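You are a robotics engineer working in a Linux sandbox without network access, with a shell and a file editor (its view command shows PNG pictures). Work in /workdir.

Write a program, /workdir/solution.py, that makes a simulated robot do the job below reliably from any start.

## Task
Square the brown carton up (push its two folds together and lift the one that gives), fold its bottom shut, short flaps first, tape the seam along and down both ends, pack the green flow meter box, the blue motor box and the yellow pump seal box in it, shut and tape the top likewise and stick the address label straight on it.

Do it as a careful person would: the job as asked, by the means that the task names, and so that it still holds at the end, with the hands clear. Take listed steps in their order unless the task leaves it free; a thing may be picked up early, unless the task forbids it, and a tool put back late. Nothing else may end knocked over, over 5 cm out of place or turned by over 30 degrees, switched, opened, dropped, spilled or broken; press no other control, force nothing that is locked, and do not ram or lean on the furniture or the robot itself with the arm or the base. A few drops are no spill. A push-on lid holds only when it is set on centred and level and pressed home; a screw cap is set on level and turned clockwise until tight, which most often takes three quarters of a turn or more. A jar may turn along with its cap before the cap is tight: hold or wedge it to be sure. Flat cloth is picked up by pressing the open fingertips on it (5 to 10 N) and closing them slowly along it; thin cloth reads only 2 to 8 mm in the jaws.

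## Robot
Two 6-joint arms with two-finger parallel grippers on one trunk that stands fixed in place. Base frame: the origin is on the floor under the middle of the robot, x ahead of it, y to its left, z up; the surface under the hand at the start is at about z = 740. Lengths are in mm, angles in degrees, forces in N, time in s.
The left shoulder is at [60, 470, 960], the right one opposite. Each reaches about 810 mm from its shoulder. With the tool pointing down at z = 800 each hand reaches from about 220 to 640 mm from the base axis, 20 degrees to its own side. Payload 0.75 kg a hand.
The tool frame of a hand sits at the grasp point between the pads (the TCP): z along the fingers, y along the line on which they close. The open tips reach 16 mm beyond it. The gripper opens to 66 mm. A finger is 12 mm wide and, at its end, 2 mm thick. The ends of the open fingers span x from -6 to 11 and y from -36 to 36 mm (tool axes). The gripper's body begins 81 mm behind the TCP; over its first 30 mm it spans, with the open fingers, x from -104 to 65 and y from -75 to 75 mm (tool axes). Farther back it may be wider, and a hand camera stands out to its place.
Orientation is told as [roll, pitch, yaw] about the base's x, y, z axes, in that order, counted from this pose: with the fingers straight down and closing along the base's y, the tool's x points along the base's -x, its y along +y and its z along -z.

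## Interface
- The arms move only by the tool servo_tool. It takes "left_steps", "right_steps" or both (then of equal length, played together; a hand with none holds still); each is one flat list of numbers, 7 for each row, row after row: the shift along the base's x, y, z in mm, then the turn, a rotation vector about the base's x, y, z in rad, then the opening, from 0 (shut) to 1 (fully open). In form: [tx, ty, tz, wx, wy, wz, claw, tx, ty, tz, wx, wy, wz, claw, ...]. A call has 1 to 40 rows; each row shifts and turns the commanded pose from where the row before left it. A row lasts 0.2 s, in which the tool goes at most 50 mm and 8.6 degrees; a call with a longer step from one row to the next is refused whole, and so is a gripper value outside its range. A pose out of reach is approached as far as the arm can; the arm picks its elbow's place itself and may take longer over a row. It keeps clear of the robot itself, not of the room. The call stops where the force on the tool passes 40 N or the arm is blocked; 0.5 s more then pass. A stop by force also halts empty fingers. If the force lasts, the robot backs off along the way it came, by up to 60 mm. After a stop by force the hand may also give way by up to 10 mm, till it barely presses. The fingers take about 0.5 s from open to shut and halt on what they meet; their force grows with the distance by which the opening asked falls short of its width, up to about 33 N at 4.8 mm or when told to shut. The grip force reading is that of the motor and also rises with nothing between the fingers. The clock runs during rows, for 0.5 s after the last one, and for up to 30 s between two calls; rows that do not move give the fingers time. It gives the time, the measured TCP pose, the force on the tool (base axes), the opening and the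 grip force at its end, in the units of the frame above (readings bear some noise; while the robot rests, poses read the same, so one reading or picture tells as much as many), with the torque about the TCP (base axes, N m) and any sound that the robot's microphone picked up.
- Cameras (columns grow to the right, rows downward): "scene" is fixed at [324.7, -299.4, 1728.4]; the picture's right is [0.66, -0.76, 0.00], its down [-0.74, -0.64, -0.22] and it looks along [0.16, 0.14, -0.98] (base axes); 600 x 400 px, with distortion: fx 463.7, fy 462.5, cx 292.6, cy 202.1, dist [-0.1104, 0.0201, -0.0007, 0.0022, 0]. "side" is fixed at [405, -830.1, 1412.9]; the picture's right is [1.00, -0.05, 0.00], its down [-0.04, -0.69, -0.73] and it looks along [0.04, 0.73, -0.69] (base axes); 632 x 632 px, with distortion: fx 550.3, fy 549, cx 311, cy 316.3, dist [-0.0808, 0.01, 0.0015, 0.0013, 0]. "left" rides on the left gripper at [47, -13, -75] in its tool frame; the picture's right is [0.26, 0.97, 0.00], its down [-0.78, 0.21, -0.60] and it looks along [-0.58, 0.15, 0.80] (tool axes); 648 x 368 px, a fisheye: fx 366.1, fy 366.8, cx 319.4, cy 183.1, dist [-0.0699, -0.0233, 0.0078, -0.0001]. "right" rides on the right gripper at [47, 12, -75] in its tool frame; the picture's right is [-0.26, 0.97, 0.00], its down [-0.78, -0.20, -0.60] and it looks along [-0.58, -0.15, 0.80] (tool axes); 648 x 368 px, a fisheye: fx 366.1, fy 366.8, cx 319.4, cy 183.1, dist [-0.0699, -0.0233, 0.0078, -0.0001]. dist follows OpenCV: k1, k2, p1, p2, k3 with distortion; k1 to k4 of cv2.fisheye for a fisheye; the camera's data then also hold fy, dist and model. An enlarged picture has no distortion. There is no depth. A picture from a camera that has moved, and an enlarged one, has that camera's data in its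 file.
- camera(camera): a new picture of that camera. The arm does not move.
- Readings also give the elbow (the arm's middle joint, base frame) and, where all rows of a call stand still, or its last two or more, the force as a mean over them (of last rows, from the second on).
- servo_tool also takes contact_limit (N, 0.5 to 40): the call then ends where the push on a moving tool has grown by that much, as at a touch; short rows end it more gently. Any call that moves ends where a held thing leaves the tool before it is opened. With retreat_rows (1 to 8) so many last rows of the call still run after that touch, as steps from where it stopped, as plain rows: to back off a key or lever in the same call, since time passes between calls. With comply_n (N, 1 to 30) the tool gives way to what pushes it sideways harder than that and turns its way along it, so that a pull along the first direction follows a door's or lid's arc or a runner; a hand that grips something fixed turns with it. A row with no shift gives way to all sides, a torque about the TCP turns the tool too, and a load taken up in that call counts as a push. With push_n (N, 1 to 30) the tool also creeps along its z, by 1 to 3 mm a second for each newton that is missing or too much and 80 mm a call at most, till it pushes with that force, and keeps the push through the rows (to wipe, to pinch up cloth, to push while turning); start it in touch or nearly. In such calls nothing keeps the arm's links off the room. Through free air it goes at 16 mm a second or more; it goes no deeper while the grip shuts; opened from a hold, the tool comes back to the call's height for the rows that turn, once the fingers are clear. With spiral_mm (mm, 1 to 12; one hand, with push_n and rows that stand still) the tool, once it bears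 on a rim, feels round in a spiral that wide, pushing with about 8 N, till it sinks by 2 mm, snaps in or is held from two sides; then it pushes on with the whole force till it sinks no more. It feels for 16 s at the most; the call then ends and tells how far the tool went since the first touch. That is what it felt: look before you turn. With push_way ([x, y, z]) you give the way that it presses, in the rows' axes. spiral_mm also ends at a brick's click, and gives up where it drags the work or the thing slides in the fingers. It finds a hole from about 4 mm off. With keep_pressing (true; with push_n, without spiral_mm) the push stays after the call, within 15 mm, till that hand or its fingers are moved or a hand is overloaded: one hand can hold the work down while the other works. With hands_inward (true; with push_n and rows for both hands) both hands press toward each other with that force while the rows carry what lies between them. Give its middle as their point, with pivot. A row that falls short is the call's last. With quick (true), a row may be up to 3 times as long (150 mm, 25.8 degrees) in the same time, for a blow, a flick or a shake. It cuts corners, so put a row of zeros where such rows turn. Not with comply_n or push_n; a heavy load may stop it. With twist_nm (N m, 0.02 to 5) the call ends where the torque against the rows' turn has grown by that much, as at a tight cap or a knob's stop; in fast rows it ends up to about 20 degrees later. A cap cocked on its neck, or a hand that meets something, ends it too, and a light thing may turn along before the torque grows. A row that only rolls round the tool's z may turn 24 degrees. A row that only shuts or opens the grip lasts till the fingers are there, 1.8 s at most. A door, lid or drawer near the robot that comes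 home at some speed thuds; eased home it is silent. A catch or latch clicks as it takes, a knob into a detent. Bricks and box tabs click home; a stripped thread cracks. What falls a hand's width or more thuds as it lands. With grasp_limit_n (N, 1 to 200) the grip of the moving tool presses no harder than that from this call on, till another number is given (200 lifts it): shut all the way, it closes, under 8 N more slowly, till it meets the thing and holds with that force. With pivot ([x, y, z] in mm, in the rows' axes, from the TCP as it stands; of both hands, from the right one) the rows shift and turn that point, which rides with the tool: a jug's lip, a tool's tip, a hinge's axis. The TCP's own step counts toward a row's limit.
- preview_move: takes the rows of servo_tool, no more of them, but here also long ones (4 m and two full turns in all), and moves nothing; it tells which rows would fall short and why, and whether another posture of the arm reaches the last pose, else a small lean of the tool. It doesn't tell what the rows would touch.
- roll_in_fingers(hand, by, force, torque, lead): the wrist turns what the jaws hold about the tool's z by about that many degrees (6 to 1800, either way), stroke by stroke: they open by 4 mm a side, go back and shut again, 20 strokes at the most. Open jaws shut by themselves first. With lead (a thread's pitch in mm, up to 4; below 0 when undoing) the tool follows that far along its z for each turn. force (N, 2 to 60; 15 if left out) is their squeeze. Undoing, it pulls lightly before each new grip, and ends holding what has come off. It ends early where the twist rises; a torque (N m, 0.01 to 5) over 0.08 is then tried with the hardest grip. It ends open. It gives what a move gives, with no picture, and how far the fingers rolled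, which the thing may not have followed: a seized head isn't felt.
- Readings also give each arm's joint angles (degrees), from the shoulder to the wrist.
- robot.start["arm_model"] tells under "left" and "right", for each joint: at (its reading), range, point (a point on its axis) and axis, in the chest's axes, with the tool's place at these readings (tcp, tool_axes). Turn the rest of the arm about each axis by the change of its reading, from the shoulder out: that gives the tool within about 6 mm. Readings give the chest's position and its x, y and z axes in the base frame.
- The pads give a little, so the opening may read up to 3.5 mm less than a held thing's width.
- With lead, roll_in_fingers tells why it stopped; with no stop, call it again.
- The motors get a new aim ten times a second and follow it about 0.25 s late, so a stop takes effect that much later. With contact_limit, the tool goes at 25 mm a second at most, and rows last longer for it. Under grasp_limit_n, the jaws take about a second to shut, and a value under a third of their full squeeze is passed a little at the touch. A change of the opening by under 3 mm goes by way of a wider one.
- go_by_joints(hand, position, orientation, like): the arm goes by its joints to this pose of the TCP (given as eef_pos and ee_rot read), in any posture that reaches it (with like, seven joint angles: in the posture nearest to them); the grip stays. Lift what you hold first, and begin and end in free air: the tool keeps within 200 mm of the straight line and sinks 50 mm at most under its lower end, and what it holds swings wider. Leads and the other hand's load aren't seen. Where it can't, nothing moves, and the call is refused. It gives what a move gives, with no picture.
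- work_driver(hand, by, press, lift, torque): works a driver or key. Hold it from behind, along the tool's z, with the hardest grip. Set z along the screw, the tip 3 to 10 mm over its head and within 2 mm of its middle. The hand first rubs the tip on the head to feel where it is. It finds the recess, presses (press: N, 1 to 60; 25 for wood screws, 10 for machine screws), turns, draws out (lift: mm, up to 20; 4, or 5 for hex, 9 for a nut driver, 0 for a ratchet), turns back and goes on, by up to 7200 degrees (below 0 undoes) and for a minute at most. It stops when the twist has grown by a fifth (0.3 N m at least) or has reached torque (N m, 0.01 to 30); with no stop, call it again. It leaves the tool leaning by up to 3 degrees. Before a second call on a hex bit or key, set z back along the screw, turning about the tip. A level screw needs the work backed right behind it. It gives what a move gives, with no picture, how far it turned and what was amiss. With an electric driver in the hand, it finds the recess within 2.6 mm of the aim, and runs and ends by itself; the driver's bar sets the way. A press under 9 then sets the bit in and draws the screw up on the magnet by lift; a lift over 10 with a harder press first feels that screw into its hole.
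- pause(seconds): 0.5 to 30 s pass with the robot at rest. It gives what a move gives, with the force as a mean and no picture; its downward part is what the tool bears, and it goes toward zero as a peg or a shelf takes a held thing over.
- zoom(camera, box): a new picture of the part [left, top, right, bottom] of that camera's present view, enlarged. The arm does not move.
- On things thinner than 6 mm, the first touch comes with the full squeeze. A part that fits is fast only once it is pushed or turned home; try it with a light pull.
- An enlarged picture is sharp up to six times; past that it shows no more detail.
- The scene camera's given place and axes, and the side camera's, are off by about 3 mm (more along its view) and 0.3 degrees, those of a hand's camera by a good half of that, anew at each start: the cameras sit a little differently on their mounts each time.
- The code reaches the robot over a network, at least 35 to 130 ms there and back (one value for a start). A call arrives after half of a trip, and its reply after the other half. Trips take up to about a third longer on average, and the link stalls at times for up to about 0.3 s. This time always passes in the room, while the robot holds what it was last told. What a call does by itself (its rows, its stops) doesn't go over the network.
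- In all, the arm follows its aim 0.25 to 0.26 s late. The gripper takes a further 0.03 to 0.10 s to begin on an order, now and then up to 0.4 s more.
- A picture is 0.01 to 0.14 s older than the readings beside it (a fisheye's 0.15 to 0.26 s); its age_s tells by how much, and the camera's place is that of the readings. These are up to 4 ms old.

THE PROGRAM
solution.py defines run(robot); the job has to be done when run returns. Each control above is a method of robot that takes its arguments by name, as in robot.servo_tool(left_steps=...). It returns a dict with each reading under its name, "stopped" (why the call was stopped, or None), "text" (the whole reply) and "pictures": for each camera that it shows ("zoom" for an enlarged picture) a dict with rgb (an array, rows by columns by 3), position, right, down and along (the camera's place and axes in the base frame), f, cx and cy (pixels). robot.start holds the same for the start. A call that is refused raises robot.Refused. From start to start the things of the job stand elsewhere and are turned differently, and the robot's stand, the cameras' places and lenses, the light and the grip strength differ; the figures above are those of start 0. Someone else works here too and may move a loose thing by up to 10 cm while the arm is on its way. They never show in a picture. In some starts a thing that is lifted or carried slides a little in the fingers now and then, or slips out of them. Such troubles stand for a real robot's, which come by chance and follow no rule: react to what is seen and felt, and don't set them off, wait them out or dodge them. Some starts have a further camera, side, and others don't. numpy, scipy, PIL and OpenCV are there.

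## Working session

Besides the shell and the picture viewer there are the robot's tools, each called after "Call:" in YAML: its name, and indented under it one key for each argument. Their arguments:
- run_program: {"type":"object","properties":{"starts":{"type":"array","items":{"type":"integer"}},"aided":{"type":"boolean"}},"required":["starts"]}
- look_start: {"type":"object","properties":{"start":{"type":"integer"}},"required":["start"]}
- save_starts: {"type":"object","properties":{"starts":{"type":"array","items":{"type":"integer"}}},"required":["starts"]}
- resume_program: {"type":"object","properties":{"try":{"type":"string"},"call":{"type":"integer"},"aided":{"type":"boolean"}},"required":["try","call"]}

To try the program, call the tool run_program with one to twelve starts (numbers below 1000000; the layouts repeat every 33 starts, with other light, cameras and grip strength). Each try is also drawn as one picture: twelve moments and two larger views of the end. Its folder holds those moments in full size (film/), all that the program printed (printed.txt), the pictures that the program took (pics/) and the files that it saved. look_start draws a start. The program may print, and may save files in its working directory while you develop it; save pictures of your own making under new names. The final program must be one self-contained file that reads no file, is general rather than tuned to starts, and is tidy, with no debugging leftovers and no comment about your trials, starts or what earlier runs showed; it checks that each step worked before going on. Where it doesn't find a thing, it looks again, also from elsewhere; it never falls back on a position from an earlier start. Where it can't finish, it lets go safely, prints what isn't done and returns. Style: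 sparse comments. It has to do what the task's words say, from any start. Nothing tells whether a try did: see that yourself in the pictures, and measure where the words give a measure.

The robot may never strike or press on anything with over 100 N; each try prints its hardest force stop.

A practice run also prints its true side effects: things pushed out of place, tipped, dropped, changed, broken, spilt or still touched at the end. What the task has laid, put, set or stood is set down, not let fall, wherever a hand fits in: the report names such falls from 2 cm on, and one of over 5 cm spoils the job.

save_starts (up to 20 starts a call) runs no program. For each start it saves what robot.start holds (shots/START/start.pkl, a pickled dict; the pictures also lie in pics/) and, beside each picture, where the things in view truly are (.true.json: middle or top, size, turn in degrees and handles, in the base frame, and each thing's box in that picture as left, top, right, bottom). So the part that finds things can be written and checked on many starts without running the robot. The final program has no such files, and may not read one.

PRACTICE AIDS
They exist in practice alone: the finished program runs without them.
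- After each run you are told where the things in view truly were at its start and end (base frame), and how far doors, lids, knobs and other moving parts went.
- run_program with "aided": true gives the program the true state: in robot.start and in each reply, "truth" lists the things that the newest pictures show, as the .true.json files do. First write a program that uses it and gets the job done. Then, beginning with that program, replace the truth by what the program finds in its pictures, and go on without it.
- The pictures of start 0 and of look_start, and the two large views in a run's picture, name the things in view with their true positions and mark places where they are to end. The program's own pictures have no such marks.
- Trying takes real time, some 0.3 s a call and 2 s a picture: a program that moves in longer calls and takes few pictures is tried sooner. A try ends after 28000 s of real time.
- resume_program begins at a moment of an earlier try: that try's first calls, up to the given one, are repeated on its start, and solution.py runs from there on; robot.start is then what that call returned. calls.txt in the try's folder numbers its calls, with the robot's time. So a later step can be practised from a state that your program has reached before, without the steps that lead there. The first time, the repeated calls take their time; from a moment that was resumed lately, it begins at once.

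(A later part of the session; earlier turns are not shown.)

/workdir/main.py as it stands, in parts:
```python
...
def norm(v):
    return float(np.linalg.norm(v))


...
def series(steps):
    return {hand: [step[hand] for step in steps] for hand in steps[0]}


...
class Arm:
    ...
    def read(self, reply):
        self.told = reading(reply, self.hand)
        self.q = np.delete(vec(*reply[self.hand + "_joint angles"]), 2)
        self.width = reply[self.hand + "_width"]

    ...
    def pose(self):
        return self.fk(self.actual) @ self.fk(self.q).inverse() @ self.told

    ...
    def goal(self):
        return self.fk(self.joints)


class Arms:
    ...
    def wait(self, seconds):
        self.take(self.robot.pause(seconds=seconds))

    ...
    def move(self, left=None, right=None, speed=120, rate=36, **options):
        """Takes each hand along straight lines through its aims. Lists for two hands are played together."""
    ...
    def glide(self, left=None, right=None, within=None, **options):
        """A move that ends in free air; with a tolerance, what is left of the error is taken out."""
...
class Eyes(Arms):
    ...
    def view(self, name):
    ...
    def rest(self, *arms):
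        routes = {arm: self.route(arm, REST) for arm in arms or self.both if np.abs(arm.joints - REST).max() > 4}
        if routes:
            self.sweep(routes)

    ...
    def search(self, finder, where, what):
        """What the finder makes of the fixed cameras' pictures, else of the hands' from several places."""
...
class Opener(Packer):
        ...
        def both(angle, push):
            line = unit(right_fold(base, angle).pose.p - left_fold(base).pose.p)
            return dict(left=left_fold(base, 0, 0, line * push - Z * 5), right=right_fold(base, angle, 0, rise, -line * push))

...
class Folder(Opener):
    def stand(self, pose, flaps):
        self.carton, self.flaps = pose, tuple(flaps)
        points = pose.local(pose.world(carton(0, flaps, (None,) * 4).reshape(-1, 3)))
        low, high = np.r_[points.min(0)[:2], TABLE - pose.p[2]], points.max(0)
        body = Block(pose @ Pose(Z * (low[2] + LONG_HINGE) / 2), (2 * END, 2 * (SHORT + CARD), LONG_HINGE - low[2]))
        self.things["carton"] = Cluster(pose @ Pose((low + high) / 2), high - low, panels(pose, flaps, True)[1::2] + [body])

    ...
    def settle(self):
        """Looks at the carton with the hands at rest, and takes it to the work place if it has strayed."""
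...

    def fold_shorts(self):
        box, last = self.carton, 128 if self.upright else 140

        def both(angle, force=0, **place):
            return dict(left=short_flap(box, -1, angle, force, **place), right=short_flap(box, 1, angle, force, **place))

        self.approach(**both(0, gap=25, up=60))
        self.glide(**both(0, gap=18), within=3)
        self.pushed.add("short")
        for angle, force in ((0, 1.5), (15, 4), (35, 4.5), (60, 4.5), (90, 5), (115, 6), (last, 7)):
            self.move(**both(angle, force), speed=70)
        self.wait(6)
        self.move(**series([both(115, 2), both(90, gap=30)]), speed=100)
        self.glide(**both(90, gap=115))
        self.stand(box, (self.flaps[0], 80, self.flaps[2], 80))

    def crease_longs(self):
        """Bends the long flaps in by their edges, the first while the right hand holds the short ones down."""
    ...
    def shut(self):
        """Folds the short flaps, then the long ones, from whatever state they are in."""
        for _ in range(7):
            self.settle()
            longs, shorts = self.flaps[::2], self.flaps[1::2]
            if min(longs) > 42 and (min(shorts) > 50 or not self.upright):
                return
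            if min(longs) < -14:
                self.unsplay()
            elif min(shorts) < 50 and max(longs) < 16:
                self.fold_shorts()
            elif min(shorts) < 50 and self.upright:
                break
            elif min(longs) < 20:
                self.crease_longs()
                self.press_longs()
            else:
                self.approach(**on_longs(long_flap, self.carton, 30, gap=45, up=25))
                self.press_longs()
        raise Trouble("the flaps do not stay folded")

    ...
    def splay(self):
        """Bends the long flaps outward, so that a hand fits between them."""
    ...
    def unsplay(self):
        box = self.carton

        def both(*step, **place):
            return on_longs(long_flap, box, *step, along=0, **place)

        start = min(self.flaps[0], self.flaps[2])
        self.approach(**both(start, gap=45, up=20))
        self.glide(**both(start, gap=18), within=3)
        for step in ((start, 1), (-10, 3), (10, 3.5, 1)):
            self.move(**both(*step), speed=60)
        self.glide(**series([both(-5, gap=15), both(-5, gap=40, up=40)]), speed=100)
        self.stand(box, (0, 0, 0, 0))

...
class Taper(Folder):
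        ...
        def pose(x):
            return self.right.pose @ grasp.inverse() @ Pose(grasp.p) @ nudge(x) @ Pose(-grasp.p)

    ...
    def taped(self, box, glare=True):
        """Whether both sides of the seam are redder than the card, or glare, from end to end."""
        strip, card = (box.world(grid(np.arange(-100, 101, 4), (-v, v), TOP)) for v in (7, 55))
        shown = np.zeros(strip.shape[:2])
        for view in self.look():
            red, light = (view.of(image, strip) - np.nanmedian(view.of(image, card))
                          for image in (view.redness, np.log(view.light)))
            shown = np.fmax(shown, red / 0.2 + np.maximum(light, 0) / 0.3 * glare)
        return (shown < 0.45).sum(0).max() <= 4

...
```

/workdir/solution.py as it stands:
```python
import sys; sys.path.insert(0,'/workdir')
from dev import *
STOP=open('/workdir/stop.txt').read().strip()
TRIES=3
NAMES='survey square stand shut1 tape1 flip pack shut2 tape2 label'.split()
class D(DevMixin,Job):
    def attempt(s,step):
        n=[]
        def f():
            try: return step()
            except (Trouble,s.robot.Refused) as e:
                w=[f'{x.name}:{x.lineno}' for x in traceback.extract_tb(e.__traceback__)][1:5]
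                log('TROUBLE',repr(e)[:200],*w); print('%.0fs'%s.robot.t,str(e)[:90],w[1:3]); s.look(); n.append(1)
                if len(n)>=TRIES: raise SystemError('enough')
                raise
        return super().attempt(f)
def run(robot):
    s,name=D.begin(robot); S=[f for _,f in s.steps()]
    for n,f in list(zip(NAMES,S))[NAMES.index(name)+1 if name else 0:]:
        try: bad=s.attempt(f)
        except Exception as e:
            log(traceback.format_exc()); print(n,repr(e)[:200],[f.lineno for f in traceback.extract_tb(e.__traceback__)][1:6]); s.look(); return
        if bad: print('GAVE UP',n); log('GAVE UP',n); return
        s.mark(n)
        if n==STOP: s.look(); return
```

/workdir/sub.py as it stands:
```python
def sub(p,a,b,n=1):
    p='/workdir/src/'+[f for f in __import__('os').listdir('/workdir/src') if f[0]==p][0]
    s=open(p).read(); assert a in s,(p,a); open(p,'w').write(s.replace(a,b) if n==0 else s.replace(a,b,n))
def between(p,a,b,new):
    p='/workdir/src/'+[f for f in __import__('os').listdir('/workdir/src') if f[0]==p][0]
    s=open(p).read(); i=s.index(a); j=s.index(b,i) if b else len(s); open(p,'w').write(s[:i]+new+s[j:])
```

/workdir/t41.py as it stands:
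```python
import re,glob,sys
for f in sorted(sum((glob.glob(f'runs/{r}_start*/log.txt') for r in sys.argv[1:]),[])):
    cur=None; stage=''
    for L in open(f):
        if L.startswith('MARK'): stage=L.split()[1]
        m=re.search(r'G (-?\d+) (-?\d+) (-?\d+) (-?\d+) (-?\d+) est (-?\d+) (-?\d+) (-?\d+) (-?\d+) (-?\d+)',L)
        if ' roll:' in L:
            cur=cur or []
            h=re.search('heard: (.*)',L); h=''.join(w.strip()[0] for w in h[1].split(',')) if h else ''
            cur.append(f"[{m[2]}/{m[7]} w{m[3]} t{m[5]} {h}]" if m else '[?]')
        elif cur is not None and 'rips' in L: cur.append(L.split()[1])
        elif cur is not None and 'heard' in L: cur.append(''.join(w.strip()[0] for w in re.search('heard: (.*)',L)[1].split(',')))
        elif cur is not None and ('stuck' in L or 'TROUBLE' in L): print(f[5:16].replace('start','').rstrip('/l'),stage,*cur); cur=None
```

```bash
cd /workdir; cat > t63.py <<'EOF'
import sys,re,glob,numpy as np
for r in sorted(sum((glob.glob('runs/'+a) for a in sys.argv[1:]),[])):
    L=open(r+'/log.txt').read().split('\n'); out=[]
    def fl(l): return ' '.join('%s'%(re.search(k+r'=(-?\d+)',l) or [0,'0'])[1] for k in ('bt','ft'))
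    us=[i for i,l in enumerate(L) if 'unsplay' in l and l.startswith('#')]
    if not us: continue
    o='%s max(%s) rest(%s)'%(r[5:],fl(L[us[-2]]),fl(L[us[-1]]))
    f=[l for l in L[us[-1]:us[-1]+4] if 'fit finder' in l]
    o+=' fit '+' '.join(np.array(f[0].split('|')[0].split())[[8,10]]) if f else ''
    for part,name in ((L[:us[0]],'B'),(L[us[-1]:],'T')):
        fs=[l for l in part if 'fold_shorts' in l and ' F ' in l][:4]
        o+=' '+name
        for l in fs[1:4]:
            e=[np.array(x.split(),float) for x in re.findall(r' e (-?\d+ -?\d+ -?\d+)',l)]
            u=np.array([.866,-.5,0]); o+=' %d'%((e[1]-e[0])@u)
    print(o)
EOF
./py t63.py '08[0237]_*'
```

```text
080_start0 max(7 10) rest(-5 -2) fit -1 -5 B -3 0 0 T -3 -2 -2
080_start13 max(8 11) rest(-5 0) fit -3 -2 B -2 0 0 T -4 -3 -1
080_start17 max(8 10) rest(-4 -3) fit -1 -4 B -6 -3 -4 T -4 -2 -1
080_start2 max(10 12) rest(0 0) fit 0 -2 B -4 -3 0 T -3 0 0
080_start20 max(9 12) rest(-3 0) fit -1 -1 B -5 0 0 T -5 -1 0
080_start23 max(8 11) rest(-4 0) fit 0 -3 B -5 -2 0 T -4 -1 -2
080_start6 max(8 12) rest(-4 0) fit 9 -3 B -3 1 3 T -5 -1 -1
080_start8 max(9 13) rest(-4 0) fit 3 -3 B -2 0 1 T -4 0 0
080_start9 max(8 10) rest(-4 -3) fit -3 -2 B -4 -1 -1 T -4 -2 0
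082_start16 max(10 12) rest(0 0) fit 1 -2 B -1 4 2 T -3 0 0
082_start22 max(12 13) rest(0 0) fit 4 1 B -4 -1 0 T -8 -5 -3
082_start25 max(8 14) rest(-4 0) fit 1 -0 B -3 1 1 T -6 -4 -2
082_start26 max(9 11) rest(-3 -2) fit -0 -3 B -3 1 1 T -7 -6 -4
082_start27 max(8 11) rest(-4 -2) fit 10 -2 B -5 -2 -1 T -3 -3 -2
082_start29 max(9 12) rest(-2 0) fit 0 -1 B 0 3 2 T -3 0 2
082_start31 max(9 14) rest(-3 0) fit 6 -2 B -3 0 0 T -2 0 0
082_start32 max(10 12) rest(0 0) fit 1 5 B -3 -1 0 T -7 -2 -2
082_start7 max(11 11) rest(0 0) fit 1 -3 B -3 -2 -2 T -2 0 0
083_start102 max(10 11) rest(-3 -2) fit 0 -1 B -3 -1 0 T -3 -3 0
083_start104 max(10 12) rest(0 0) fit 1 -1 B -4 0 0 T -5 0 0
083_start109 max(10 12) rest(0 0) fit 1 -2 B -4 -1 -3 T -4 -2 -1
083_start110 max(9 13) rest(-3 0) fit 2 -3 B -5 -1 1 T -5 -3 -2
083_start113 max(10 9) rest(0 -3) fit -1 -1 B -3 0 1 T -6 -4 -3
083_start117 max(9 10) rest(-3 -3) fit -2 -3 B -4 -2 -1 T -1 1 3
083_start120 max(8 11) rest(-4 0) fit -1 -2 B -5 -2 -1 T -5 -1 -1
083_start123 max(13 11) rest(0 0) fit -0 1 B -3 0 1 T -5 0 0
083_start129 max(11 13) rest(0 0) fit 2 -0 B -4 -1 1 T -4 -3 0
083_start130 max(10 13) rest(-2 0) fit 3 -0 B -2 1 1 T -4 -2 0
087_start133 max(8 11) rest(-4 0) fit 3 -2 B -1 -1 -3 T -1 -1 -2
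087_start136 max(8 12) rest(-4 0) fit 1 -3 B -5 -1 0 T -5 -2 -1
087_start137 max(8 13) rest(-4 0) fit -0 -2 B -3 0 0 T -6 -2 -2
087_start144 max(7 11) rest(-6 0) fit -3 -0 B -4 0 0 T -3 -5 -3
087_start147 max(8 12) rest(-4 0) fit -1 -4 B -2 0 0 T -4 -2 0
087_start151 max(9 15) rest(-4 3) fit 4 -3 B -2 -2 -1 T 32 70 104
087_start153 max(8 11) rest(-3 0) fit 9 -2 B -3 2 1 T -3 0 1
087_start154 max(13 10) rest(0 -2) fit 2 4 B -4 -2 -2 T -1 -3 -1
087_start156 max(10 12) rest(0 0) fit -1 1 B -3 0 2 T -3 -1 1
087_start158 max(7 10) rest(-5 -3) fit -2 -2 B -2 -3 -1 T -7 -2 0
087_start160 max(9 11) rest(-3 0) fit 2 -3 B -4 -4 -3 T -6 -5 -2
087_start162 max(11 13) rest(0 0) fit 1 9 B -4 0 0 T -6 0 0
```

```bash
cd /workdir; ./py t41.py $(ls runs | grep ^087) 2>&1 | cut -c1-150 | head -30; cat src/c_sight.py
```

```text
# ---------------------------------------------------------------- pictures

# hue, its tolerance, and the strengths of colour between which a pixel begins to count and counts fully
COLOURS = {"brown": (-58, 15, 0, 0.37), "tape": (-59, 12, 0.44, 0.68), "yellow": (-82, 13, 0, 0.8),
           "green": (-147, 28, 0, 0.7), "blue": (133, 25, 0, 0.55), "red": (-6, 22, 0, 0.75)}
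RIM = np.linspace(0, 1, 11)[:, None]
Fit = namedtuple("Fit", "x share length")


def camera_pose(picture):
    return Pose(picture["position"], axes(vec(*picture["along"]), vec(*picture["down"])))


def ramp(value, low, high):
    return np.clip((value - low) / (high - low), 0, 1)


def sample(image, uv):
    uv = uv.astype(np.float32)
    return cv2.remap(image, uv[..., 0], uv[..., 1], cv2.INTER_LINEAR, borderValue=np.nan)


def grey_of(rgb):
    """The colour cast and the brightness of the grey that fills most of a picture."""
    p = rgb.reshape(-1, 3)[::7] + 8.0
    tint, cast = np.log(p[:, ::2] / p[:, 1:2]), np.zeros(2)
    for radius in (0.2, 0.12, 0.08, 0.05):
        grey = (p[:, 1] > 50) & (p.max(1) < 250) & (np.linalg.norm(tint - cast, axis=1) < radius)
        if grey.sum() < 50:
            return cast, np.median(p[:, 1])
        cast = np.median(tint[grey], 0)
    return cast, np.percentile(p[grey, 1], 60)


class View:
    def __init__(self, name, picture, grey=None):
        self.name, self.data, self.told = name, picture, camera_pose(picture)
        self.pose, self.grey, self.maps = self.told, grey or grey_of(picture["rgb"]), {}
        p = cv2.GaussianBlur(picture["rgb"].astype(np.float32), (0, 0), 0.7) + 8
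        tint = np.log(p[..., ::2] / p[..., 1:2]) - self.grey[0]
        self.hue, self.strength = np.degrees(np.arctan2(tint[..., 1], tint[..., 0])), np.linalg.norm(tint, axis=-1)
        self.redness, self.light = tint[..., 0].astype(np.float32), (p[..., 1] / self.grey[1]).astype(np.float32)
        self.clear = np.ones_like(self.light)

    def map(self, colour):
        if colour not in self.maps:
            if colour == "white":
                m = ramp(self.light, 1.1, 1.7) * ramp(self.strength, 0.3, 0.15)
            else:
                hue, tolerance, low, high = COLOURS[colour]
                m = ramp(self.strength, low, high) * ramp(np.abs(wrap(self.hue - hue)), tolerance + 4, tolerance - 4)
            if colour in BOXES:
                printed = np.maximum(m, self.map("white") * cv2.dilate(m, np.ones((25, 25))))
                m = cv2.morphologyEx(printed, cv2.MORPH_CLOSE, np.ones((5, 5)))
            self.maps[colour] = m.astype(np.float32)
        return self.maps[colour]

    def project(self, points, pose=None):
        q, d = (pose or self.pose).local(points), self.data
        r = np.hypot(q[..., 0], q[..., 1]) + 1e-9
        angle = np.arctan2(r, q[..., 2])
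        if d.get("model") == "fisheye":
            t = np.minimum(angle, 1.25)
            out = t * np.polyval([*d["dist"][::-1], 1], t * t) + angle - t
        else:
            out = np.tan(np.minimum(angle, 1.0))
        x, y = q[..., 0] / r * out, q[..., 1] / r * out
        if d.get("model") == "radial":
            k1, k2, p1, p2, k3 = d["dist"]
            s = np.polyval([k3, k2, k1, 1], out ** 2)
            x, y = (x * s + 2 * p1 * x * y + p2 * (out ** 2 + 2 * x * x),
                    y * s + 2 * p2 * x * y + p1 * (out ** 2 + 2 * y * y))
        return np.stack([d["cx"] + d["f"] * x, d["cy"] + d.get("fy", d["f"]) * y], -1)

    def hide(self, points):
        points = points[self.pose.local(points)[:, 2] > 15]
        if len(points) > 2:
            hull = cv2.convexHull(self.project(points).astype(np.int32))
            cv2.fillConvexPoly(self.clear, hull, 0)
            cv2.polylines(self.clear, [hull], True, 0, 5)

    def of(self, image, points):
        """The image's values at these points; nan where they are not in sight."""
        uv = self.project(points)
        return np.where(sample(self.clear, uv) > 0.5, sample(image, uv), np.nan)

    def at(self, colour, points):
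        return self.of(self.map(colour), points)


def seen(views, colour, points):
    values = np.array([view.at(colour, points) for view in views])
    count = np.isfinite(values).sum(0)
    return np.where(count > 0, np.nansum(values, 0) / np.maximum(count, 1), np.nan)


def grid(xs, ys, z):
    return np.stack(np.meshgrid(xs, ys, [z], indexing="ij"), -1)[:, :, 0].astype(float)


def blobs(views, colour, z, close, narrow=3):
    """Patches of a colour in the plane at height z, the largest first, as (area, middle, sides, yaw)."""
    points = grid(np.arange(190, 730, 3), np.arange(-850, 520, 3), z)
    mask = (np.nan_to_num(seen(views, colour, points)) > 0.55).astype(np.uint8)
    mask = cv2.morphologyEx(mask, cv2.MORPH_CLOSE, np.ones((close, close), np.uint8))
    mask = cv2.morphologyEx(mask, cv2.MORPH_OPEN, np.ones((narrow, narrow), np.uint8))
    found = []
    for contour in cv2.findContours(mask, cv2.RETR_EXTERNAL, cv2.CHAIN_APPROX_NONE)[0]:
        middle, sides, yaw = cv2.minAreaRect(points[contour[:, 0, 1], contour[:, 0, 0], :2].astype(np.float32))
        found.append((cv2.contourArea(contour) * 9, middle, sorted(sides)[::-1], yaw + 90 * (sides[1] > sides[0])))
    return sorted(found, reverse=True)


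def rims(quads):
    return quads[:, :, None] * (1 - RIM) + np.roll(quads, -1, 1)[:, :, None] * RIM


def outline(view, pose, quads, colour, span):
    """Matches a model's outline with the nearest border of its colour, within span millimetres."""
    points = rims(quads)
    uv = view.project(points, pose)
    mask = np.zeros_like(view.light)
    for polygon in uv.reshape(len(quads), -1, 2):
        cv2.fillPoly(mask, [(polygon * 8).astype(np.int32)], 1, shift=3)
    along = np.gradient(uv, axis=2)
    length = np.linalg.norm(along, axis=-1) + 1e-9
    normal = along[..., ::-1] * (1, -1) / length[..., None]
    normal *= np.sign(((uv - uv.mean((1, 2), keepdims=True)) * normal).sum(-1))[..., None]
    scale = np.linalg.norm(points - pose.p, axis=-1).ravel() / view.data["f"]
    uv, normal = uv.reshape(-1, 2), normal.reshape(-1, 2)
    across = uv[:, None] + normal[:, None] * vec(-2.5, 2.2)[:, None]
    inside, outside = sample(mask, across).T
    usable = (inside > 0.5) & (outside < 0.3) & (sample(view.clear, across).min(1) > 0.5)
    i = np.flatnonzero(usable & np.tile((RIM[:, 0] > 0) & (RIM[:, 0] < 1), len(quads) * 4))
    if not len(i):
        return None
    step, k = np.maximum(0.5, span / scale[i] / 12), np.arange(-12, 13)
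    line = uv[i, None] + normal[i, None] * (np.arange(-16, 17) * step[:, None])[..., None]
    shade = sample(view.map(colour), line)
    drop = np.nan_to_num(sum(shade[:, 4 - j:29 - j] - shade[:, 4 + j:29 + j] for j in range(1, 5)) / 4)
    drop = np.maximum(drop, 0) * (sample(view.clear, line)[:, 6:31] > 0.5)
    best = np.argmax(drop * (1 - (k / 17) ** 2), 1)
    top = drop[np.arange(len(i)), best]
    peak = np.maximum(drop - 0.6 * top[:, None], 0) * (np.abs(np.arange(25) - best[:, None]) < 4) + 1e-9 * (k == 0)
    border = uv[i] + normal[i] * (peak @ k / peak.sum(1) * step)[:, None]
    return i, normal[i] * scale[i, None], border, ramp(top, 0.2, 0.45), length.ravel()[i] * scale[i]


def fit(views, model, guess, spread, spans=(24, 16, 10, 6, 4, 4), placed=lambda x, view: view.pose):
    """Adjusts x until the outlines of model(x), a list of (quads, colour), lie on those in the pictures."""
    n, blur = len(guess), np.eye(len(views)) * 0.5      # pixels by which colours may spread in each picture
    guess, spread, state = np.array(guess, float), np.array(spread, float), np.zeros(n + len(views))
    for span in spans:
        trials = guess + (state[:n] + np.eye(n + 1, n, -1) * 0.02) * spread
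        models = [[(rims(quads).reshape(-1, 3), quads, colour) for quads, colour in model(t)] for t in trials]
        matches = []
        for view, spreading in zip(views, blur):
            poses = [placed(t, view) for t in trials]
            for part, (_, quads, colour) in enumerate(models[0]):
                match = outline(view, poses[0], quads, colour, span)
                if match:
                    i, normal, border, weight, length = match
                    local = np.array([pose.local(m[part][0][i]) for pose, m in zip(poses, models)])
                    errors = ((view.project(local, Pose(NONE)) - border) * normal).sum(-1)
                    growth = np.outer(spreading, np.linalg.norm(normal, axis=1))
                    matches.append(np.vstack([errors[0] + state[n:] @ growth, weight, length,
                                              (errors[1:] - errors[0]) / 0.02, growth]))
        if not matches:
            return Fit(trials[0], 0.0, 0.0)
        (start, weight, length), slope = np.split(np.hstack(matches), [3])
        step, soft = np.zeros(len(state)), span / 3.5
        for _ in range(5):
            error = start + step @ slope
            weighted = slope * weight * length / 8 / (1 + (error / soft) ** 2) ** 2 / max(soft, 1.5) ** 2
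            step = np.linalg.solve(weighted @ slope.T + np.eye(len(state)), -weighted @ start - state)
        state += step
    good = length @ ((weight > 0.3) & (np.abs(error) < 3))
    return Fit(guess + state[:n] * spread, good / length.sum(), good)
```

View /workdir/runs/087_start160/film.png

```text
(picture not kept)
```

```bash
cd /workdir; ./py - <<'EOF'
from sub import *
sub('h','''    def fold_shorts(self):
        box, last = self.carton, 128 if self.upright else 140
''','''    def fold_shorts(self):
        """Overbends both short flaps at once. False if they are blocked."""
        box, (left, right), last = self.carton, self.both, 128 if self.upright else 140
''')
sub('h','''            self.move(**both(angle, force), speed=70)
        self.wait(6)
''','''            self.move(**both(angle, force), speed=70)
            if angle < 40 and norm(left.pose.p - right.pose.p) > norm(left.goal.p - right.goal.p) + 18:
                self.glide(**series([both(0, gap=18), both(0, gap=25, up=60)]))
                return False
        self.wait(6)
''')
sub('h','''        self.stand(box, (self.flaps[0], 80, self.flaps[2], 80))
''','''        self.stand(box, (self.flaps[0], 80, self.flaps[2], 80))
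        return True
''')
sub('h','''        for _ in range(7):
            self.settle()
            longs''','''        for _ in range(9):
            self.settle()
            longs''')
sub('h','''                self.fold_shorts()
''','''                if not self.fold_shorts():
                    self.settle()
                    self.splay()
''')
sub('h','(10, 3.5, 1)):','(7.5, 3.5, 1)):')
sub('i','''            red, light = (view.of(image, strip) - np.nanmedian(view.of(image, card))
                          for image in (view.redness, np.log(view.light)))
            shown = np.fmax(shown, red / 0.2 + np.maximum(light, 0) / 0.3 * glare)
''','''            if np.isfinite(view.of(view.light, card)).any():
                red, light = (view.of(image, strip) - np.nanmedian(view.of(image, card))
                              for image in (view.redness, np.log(view.light)))
                shown = np.fmax(shown, red / 0.2 + np.maximum(light, 0) / 0.3 * glare)
''')
EOF
./mk; head -20 t41.py; for r in runs/087_*; do echo $r $(grep -E "rips|stuck |taped|label in hand|see_gun False|uncovered" $r/log.txt | cut -c1-40 | tr -s ' ' | tr '\n' ';'); done
```

```text
import re,glob,sys
for f in sorted(sum((glob.glob(f'runs/{r}_start*/log.txt') for r in sys.argv[1:]),[])):
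    cur=None; stage=''
    for L in open(f):
        if L.startswith('MARK'): stage=L.split()[1]
        m=re.search(r'G (-?\d+) (-?\d+) (-?\d+) (-?\d+) (-?\d+) est (-?\d+) (-?\d+) (-?\d+) (-?\d+) (-?\d+)',L)
        if ' roll:' in L:
            cur=cur or []
            h=re.search('heard: (.*)',L); h=''.join(w.strip()[0] for w in h[1].split(',')) if h else ''
            cur.append(f"[{m[2]}/{m[7]} w{m[3]} t{m[5]} {h}]" if m else '[?]')
        elif cur is not None and 'rips' in L: cur.append(L.split()[1])
        elif cur is not None and 'heard' in L: cur.append(''.join(w.strip()[0] for w in re.search('heard: (.*)',L)[1].split(',')))
        elif cur is not None and ('stuck' in L or 'TROUBLE' in L): print(f[5:16].replace('start','').rstrip('/l'),stage,*cur); cur=None
runs/087_start133 rips [0]; rips [3]; rips [8]; rips [2]; stuck True; taped True; taped True; taped False; rips [0, 0]; rips [2]; rips [9]; rips [2, 1]; stuck True; taped True; label in hand -1 3 0 0; stuck label 3 30 54 -0;
runs/087_start136 rips [0]; rips [2]; rips [11]; rips [2]; stuck True; taped True; taped True; taped False; rips [0, 0]; rips [2]; rips [9]; rips [2]; stuck True; taped True; label in hand -1 -2 0 0; stuck label 1 30 54 -3;
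runs/087_start137 rips [0]; rips [2]; rips [10]; rips [2]; stuck True; taped True; taped True; taped False; rips [0, 0]; rips [2]; rips [10]; rips [1, 1]; stuck True; taped True; label in hand -1 -0 0 0; stuck label 3 28 54 0;
runs/087_start144 rips [0]; rips [2]; rips [10]; rips [2]; stuck True; taped True; taped True; taped False; rips [0, 0]; rips [2]; rips [10]; rips [2]; stuck True; taped True; label in hand 0 5 0 0; stuck label 2 28 54 -1;
runs/087_start147 rips [0]; rips [2]; rips [10]; rips [2]; stuck True; taped True; taped True; taped False; rips [0, 0]; rips [2]; rips [10]; rips [2]; stuck True; taped True; label in hand -0 1 0 0; stuck label 3 29 54 -0;
runs/087_start151 rips [0]; rips [2]; rips [10]; rips [1]; stuck True; taped True; taped True; taped False; uncovered 1;
runs/087_start153 rips [0]; rips [2]; rips [11]; rips [1]; stuck True; taped True; taped True; taped False; rips [0, 0]; rips [2]; rips [9]; rips [2, 1]; stuck True; taped True; label in hand -0 1 0 0; stuck label 1 30 54 -2;
runs/087_start154 rips [0]; rips [2]; rips [0, 6]; rips [0]; stuck False; rips [0, 0]; rips [2]; rips [10]; rips [2]; stuck True; taped True; taped True; taped False; rips [0, 0]; rips [1, 2]; rips [9]; rips [1, 1]; stuck True; taped True; label in hand -1 -3 0 0; stuck label 2 32 54 -3;
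runs/087_start156 rips [0]; rips [2]; rips [10]; rips [2]; stuck True; taped True; taped True; taped False; rips [0, 0]; rips [1, 2]; rips [11]; rips [2]; stuck True; taped True; label in hand 1 -2 0 0; stuck label 1 34 54 -1;
runs/087_start158 rips [0]; rips [2]; rips [10]; rips [2]; stuck True; taped True; taped True; taped False; rips [0, 0]; rips [2]; rips [9]; rips [2, 1]; stuck True; taped True; label in hand -0 0 0 0; stuck label 2 33 54 -1;
runs/087_start160 rips [0]; rips [2]; rips [10]; rips [2]; stuck True; taped True; taped True; taped False; rips [0, 0]; rips [3]; rips [9]; rips [2]; stuck True; taped True; label in hand 3 -2 0 0; stuck label 4 36 54 0;
runs/087_start162 rips [0]; rips [2]; rips [10]; rips [2]; stuck True; taped True; taped True; taped False; rips [0, 0]; rips [1, 2]; rips [10]; rips [2]; stuck True; taped True; label in hand 3 -1 0 0; stuck label 5 37 54 1;
```

```bash
cd /workdir; ./py t41.py 087 | cut -c1-200
```

```text
087_13 shut1 [14/6 w1 t-1 rrr] [3] [14/3 w11 t-1 r] [11/2 w11 t-0 rr] [10/5 w11 t-2 r] [8] [7/3 w-51 t1 rr] [2] s
087_13 shut2 [8/1 w-2 t-2 rr] [2] r [10/4 w10 t-1 ] [7/-0 w11 t-1 rr] [8/4 w10 t-2 r] [9] [8/2 w-55 t1 rrsr] [2, s
087_13 shut1 [5/0 w-6 t0 rr] [2] [-0/-0 w11 t2 r] [-3/-1 w10 t1 rr] [-4/3 w11 t-0 r] [11] [-7/1 w-53 t2 rr] [2] s
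087_13 shut2 [3/3 w4 t-1 rr] [2] [-1/-0 w11 t1 ] [-4/-3 w10 t1 rr] [-1/0 w10 t-1 r] [9] [-5/1 w-49 t2 rr] [2] s
087_13 shut1 [8/0 w-3 t-2 rr] [2] [12/0 w11 t-3 r] [7/-3 w11 t-2 rr] [2/1 w11 t-2 r] [10] [0/-1 w-56 t1 rr] [2] s
087_13 shut2 [-1/-1 w-4 t-1 rr] [2] r [1/3 w10 t0 ] [-2/-0 w11 t0 rr] [3/4 w10 t-1 r] [10] [3/1 w-65 t2 rsr] [1, s
087_14 shut1 [-0/-3 w-8 t0 rr] [2] [2/-1 w10 t-0 r] [2/-2 w10 t-0 rr] [3/2 w11 t-1 r] [10] [-1/1 w-53 t2 rr] [2] s
087_14 shut2 [2/-1 w-3 t-1 rr] [2] r [7/2 w10 t-0 ] [3/-1 w10 t0 rr] [8/3 w10 t-1 r] [10] [6/2 w-49 t2 rr] [2] s
087_14 shut1 [2/-1 w-4 t-0 rr] [2] r [4/1 w11 t-0 ] [1/-0 w10 t0 rr] r [-2/3 w11 t-1 r] [10] [-6/1 w-51 t2 rr] [2] s
087_14 shut2 [-5/1 w-2 t-0 rr] [2] [-6/1 w11 t1 ] [-7/-1 w10 t1 rr] [-3/3 w10 t-0 r] [10] [-2/1 w-54 t2 rr] [2] sr s
087_15 shut1 [5/1 w-6 t-0 rr] [2] [6/2 w11 t-0 r] [3/-1 w11 t0 rr] [0/1 w10 t-1 r] [10] [6/0 w-58 t1 r] [1] s
087_15 shut1 [-0/2 w-4 t-1 rr] [2] [-5/-2 w11 t1 r] [-2/0 w11 t0 rr] [-3/2 w10 t-1 r] [11] [-3/1 w-57 t1 r] [1] s
087_15 shut2 [-2/-2 w-5 t0 rr] [2] r [-4/1 w11 t2 ] [-6/-2 w11 t2 rr] [-2/0 w11 t-1 r] [9] [-2/0 w-58 t2 rrsr] [2, s
087_15 shut1 [-10/-1 w-9 t2 rr] [2] [-11/-3 w10 t2 ] [-13/-3 w10 t3 ] [-13/-1 w10 t1 r] [0, [-10/-2 w-56 t3 ] [0] s
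087_15 shut1 [8/6 w-1 t1 rr] [2] r [2/0 w11 t2 ] [2/-0 w11 t2 rr] [-1/2 w11 t1 r] [10] [2/4 w-53 t3 rr] [2] s
087_15 shut2 [-1/2 w-7 t0 rsrr] [1, [-3/3 w11 t2 r] [-5/0 w11 t1 rr] [-3/1 w9 t0 r] [9] [0/2 w-54 t2 rsr] [1, s
087_15 shut1 [4/0 w-6 t-1 rr] [2] [4/0 w10 t-0 r] [2/-1 w10 t0 rr] [6/2 w10 t-2 r] [10] [2/2 w-55 t2 rr] [2] s
087_15 shut2 [2/-2 w-6 t-2 rsrr] [1, [2/1 w10 t-0 r] [-1/-2 w10 t0 rr] [-2/2 w11 t-0 r] [11] [-2/1 w-51 t2 rr] [2] s
087_15 shut1 [6/-0 w-4 t-1 rr] [2] r [5/-1 w11 t-1 ] [5/-1 w11 t-1 rr] [1/-0 w11 t-2 r] [10] [1/1 w-53 t1 rr] [2] s
087_15 shut2 [4/-0 w-7 t-1 rr] [2] [8/5 w10 t-1 r] [1/-1 w11 t-0 rr] [?] [9] [?] [2, s
087_16 shut1 [-0/-4 w-8 t1 rr] [2] r [3/-1 w11 t0 ] [1/-3 w10 t0 rr] [-2/-1 w10 t-1 r] [10] [-2/-1 w-54 t2 rr] [2] s
087_16 shut2 [6/0 w-1 t-2 rrr] [3] [7/1 w10 t-1 ] [2/-0 w11 t0 rr] [7/3 w10 t-1 r] [9] [8/1 w-53 t1 rr] [2] sr s
087_16 shut1 [4/0 w-10 t-0 rr] [2] [9/1 w11 t-2 r] [7/-1 w11 t-1 rr] [8/2 w11 t-2 r] [10] [4/0 w-56 t1 rr] [2] s
087_16 shut2 [6/0 w-6 t-2 rsrr] [1, [10/2 w11 t-1 r] [7/-1 w10 t-1 rr] [10/3 w10 t-2 r] [10] [6/1 w-53 t1 rr] [2] sr s
```

```bash
cd /workdir; cat > lint.py <<'EOF'
import ast,re,collections
s=open('main.py').read(); t=ast.parse(s)
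names=[n.name for n in ast.walk(t) if isinstance(n,(ast.FunctionDef,ast.ClassDef))]+[x.id for n in t.body if isinstance(n,ast.Assign) for x in ast.walk(n.targets[0]) if isinstance(x,ast.Name)]
print('unused',[n for n in set(names) if len(re.findall(r'\b'+n+r'\b',s))<2 and not n.startswith('__')])
for f in ast.walk(t):
    if isinstance(f,ast.FunctionDef):
        st={x.id for x in ast.walk(f) if isinstance(x,ast.Name) and isinstance(x.ctx,ast.Store)}|{a.arg for a in f.args.args}; ld={x.id for x in ast.walk(f) if isinstance(x,ast.Name) and isinstance(x.ctx,ast.Load)}
        if st-ld-{'_','self'}: print(f.name,st-ld-{'_','self'})
print('long',[i+1 for i,l in enumerate(s.split('\n')) if len(l)>125], len(s.split('\n')))
EOF
./py lint.py; cp main.py solution.py; cp main.py main_088.py; ./py -c "import solution; print('ok')"
```

```text
unused []
long [1419, 1522, 1529, 1989] 2281
ok
```

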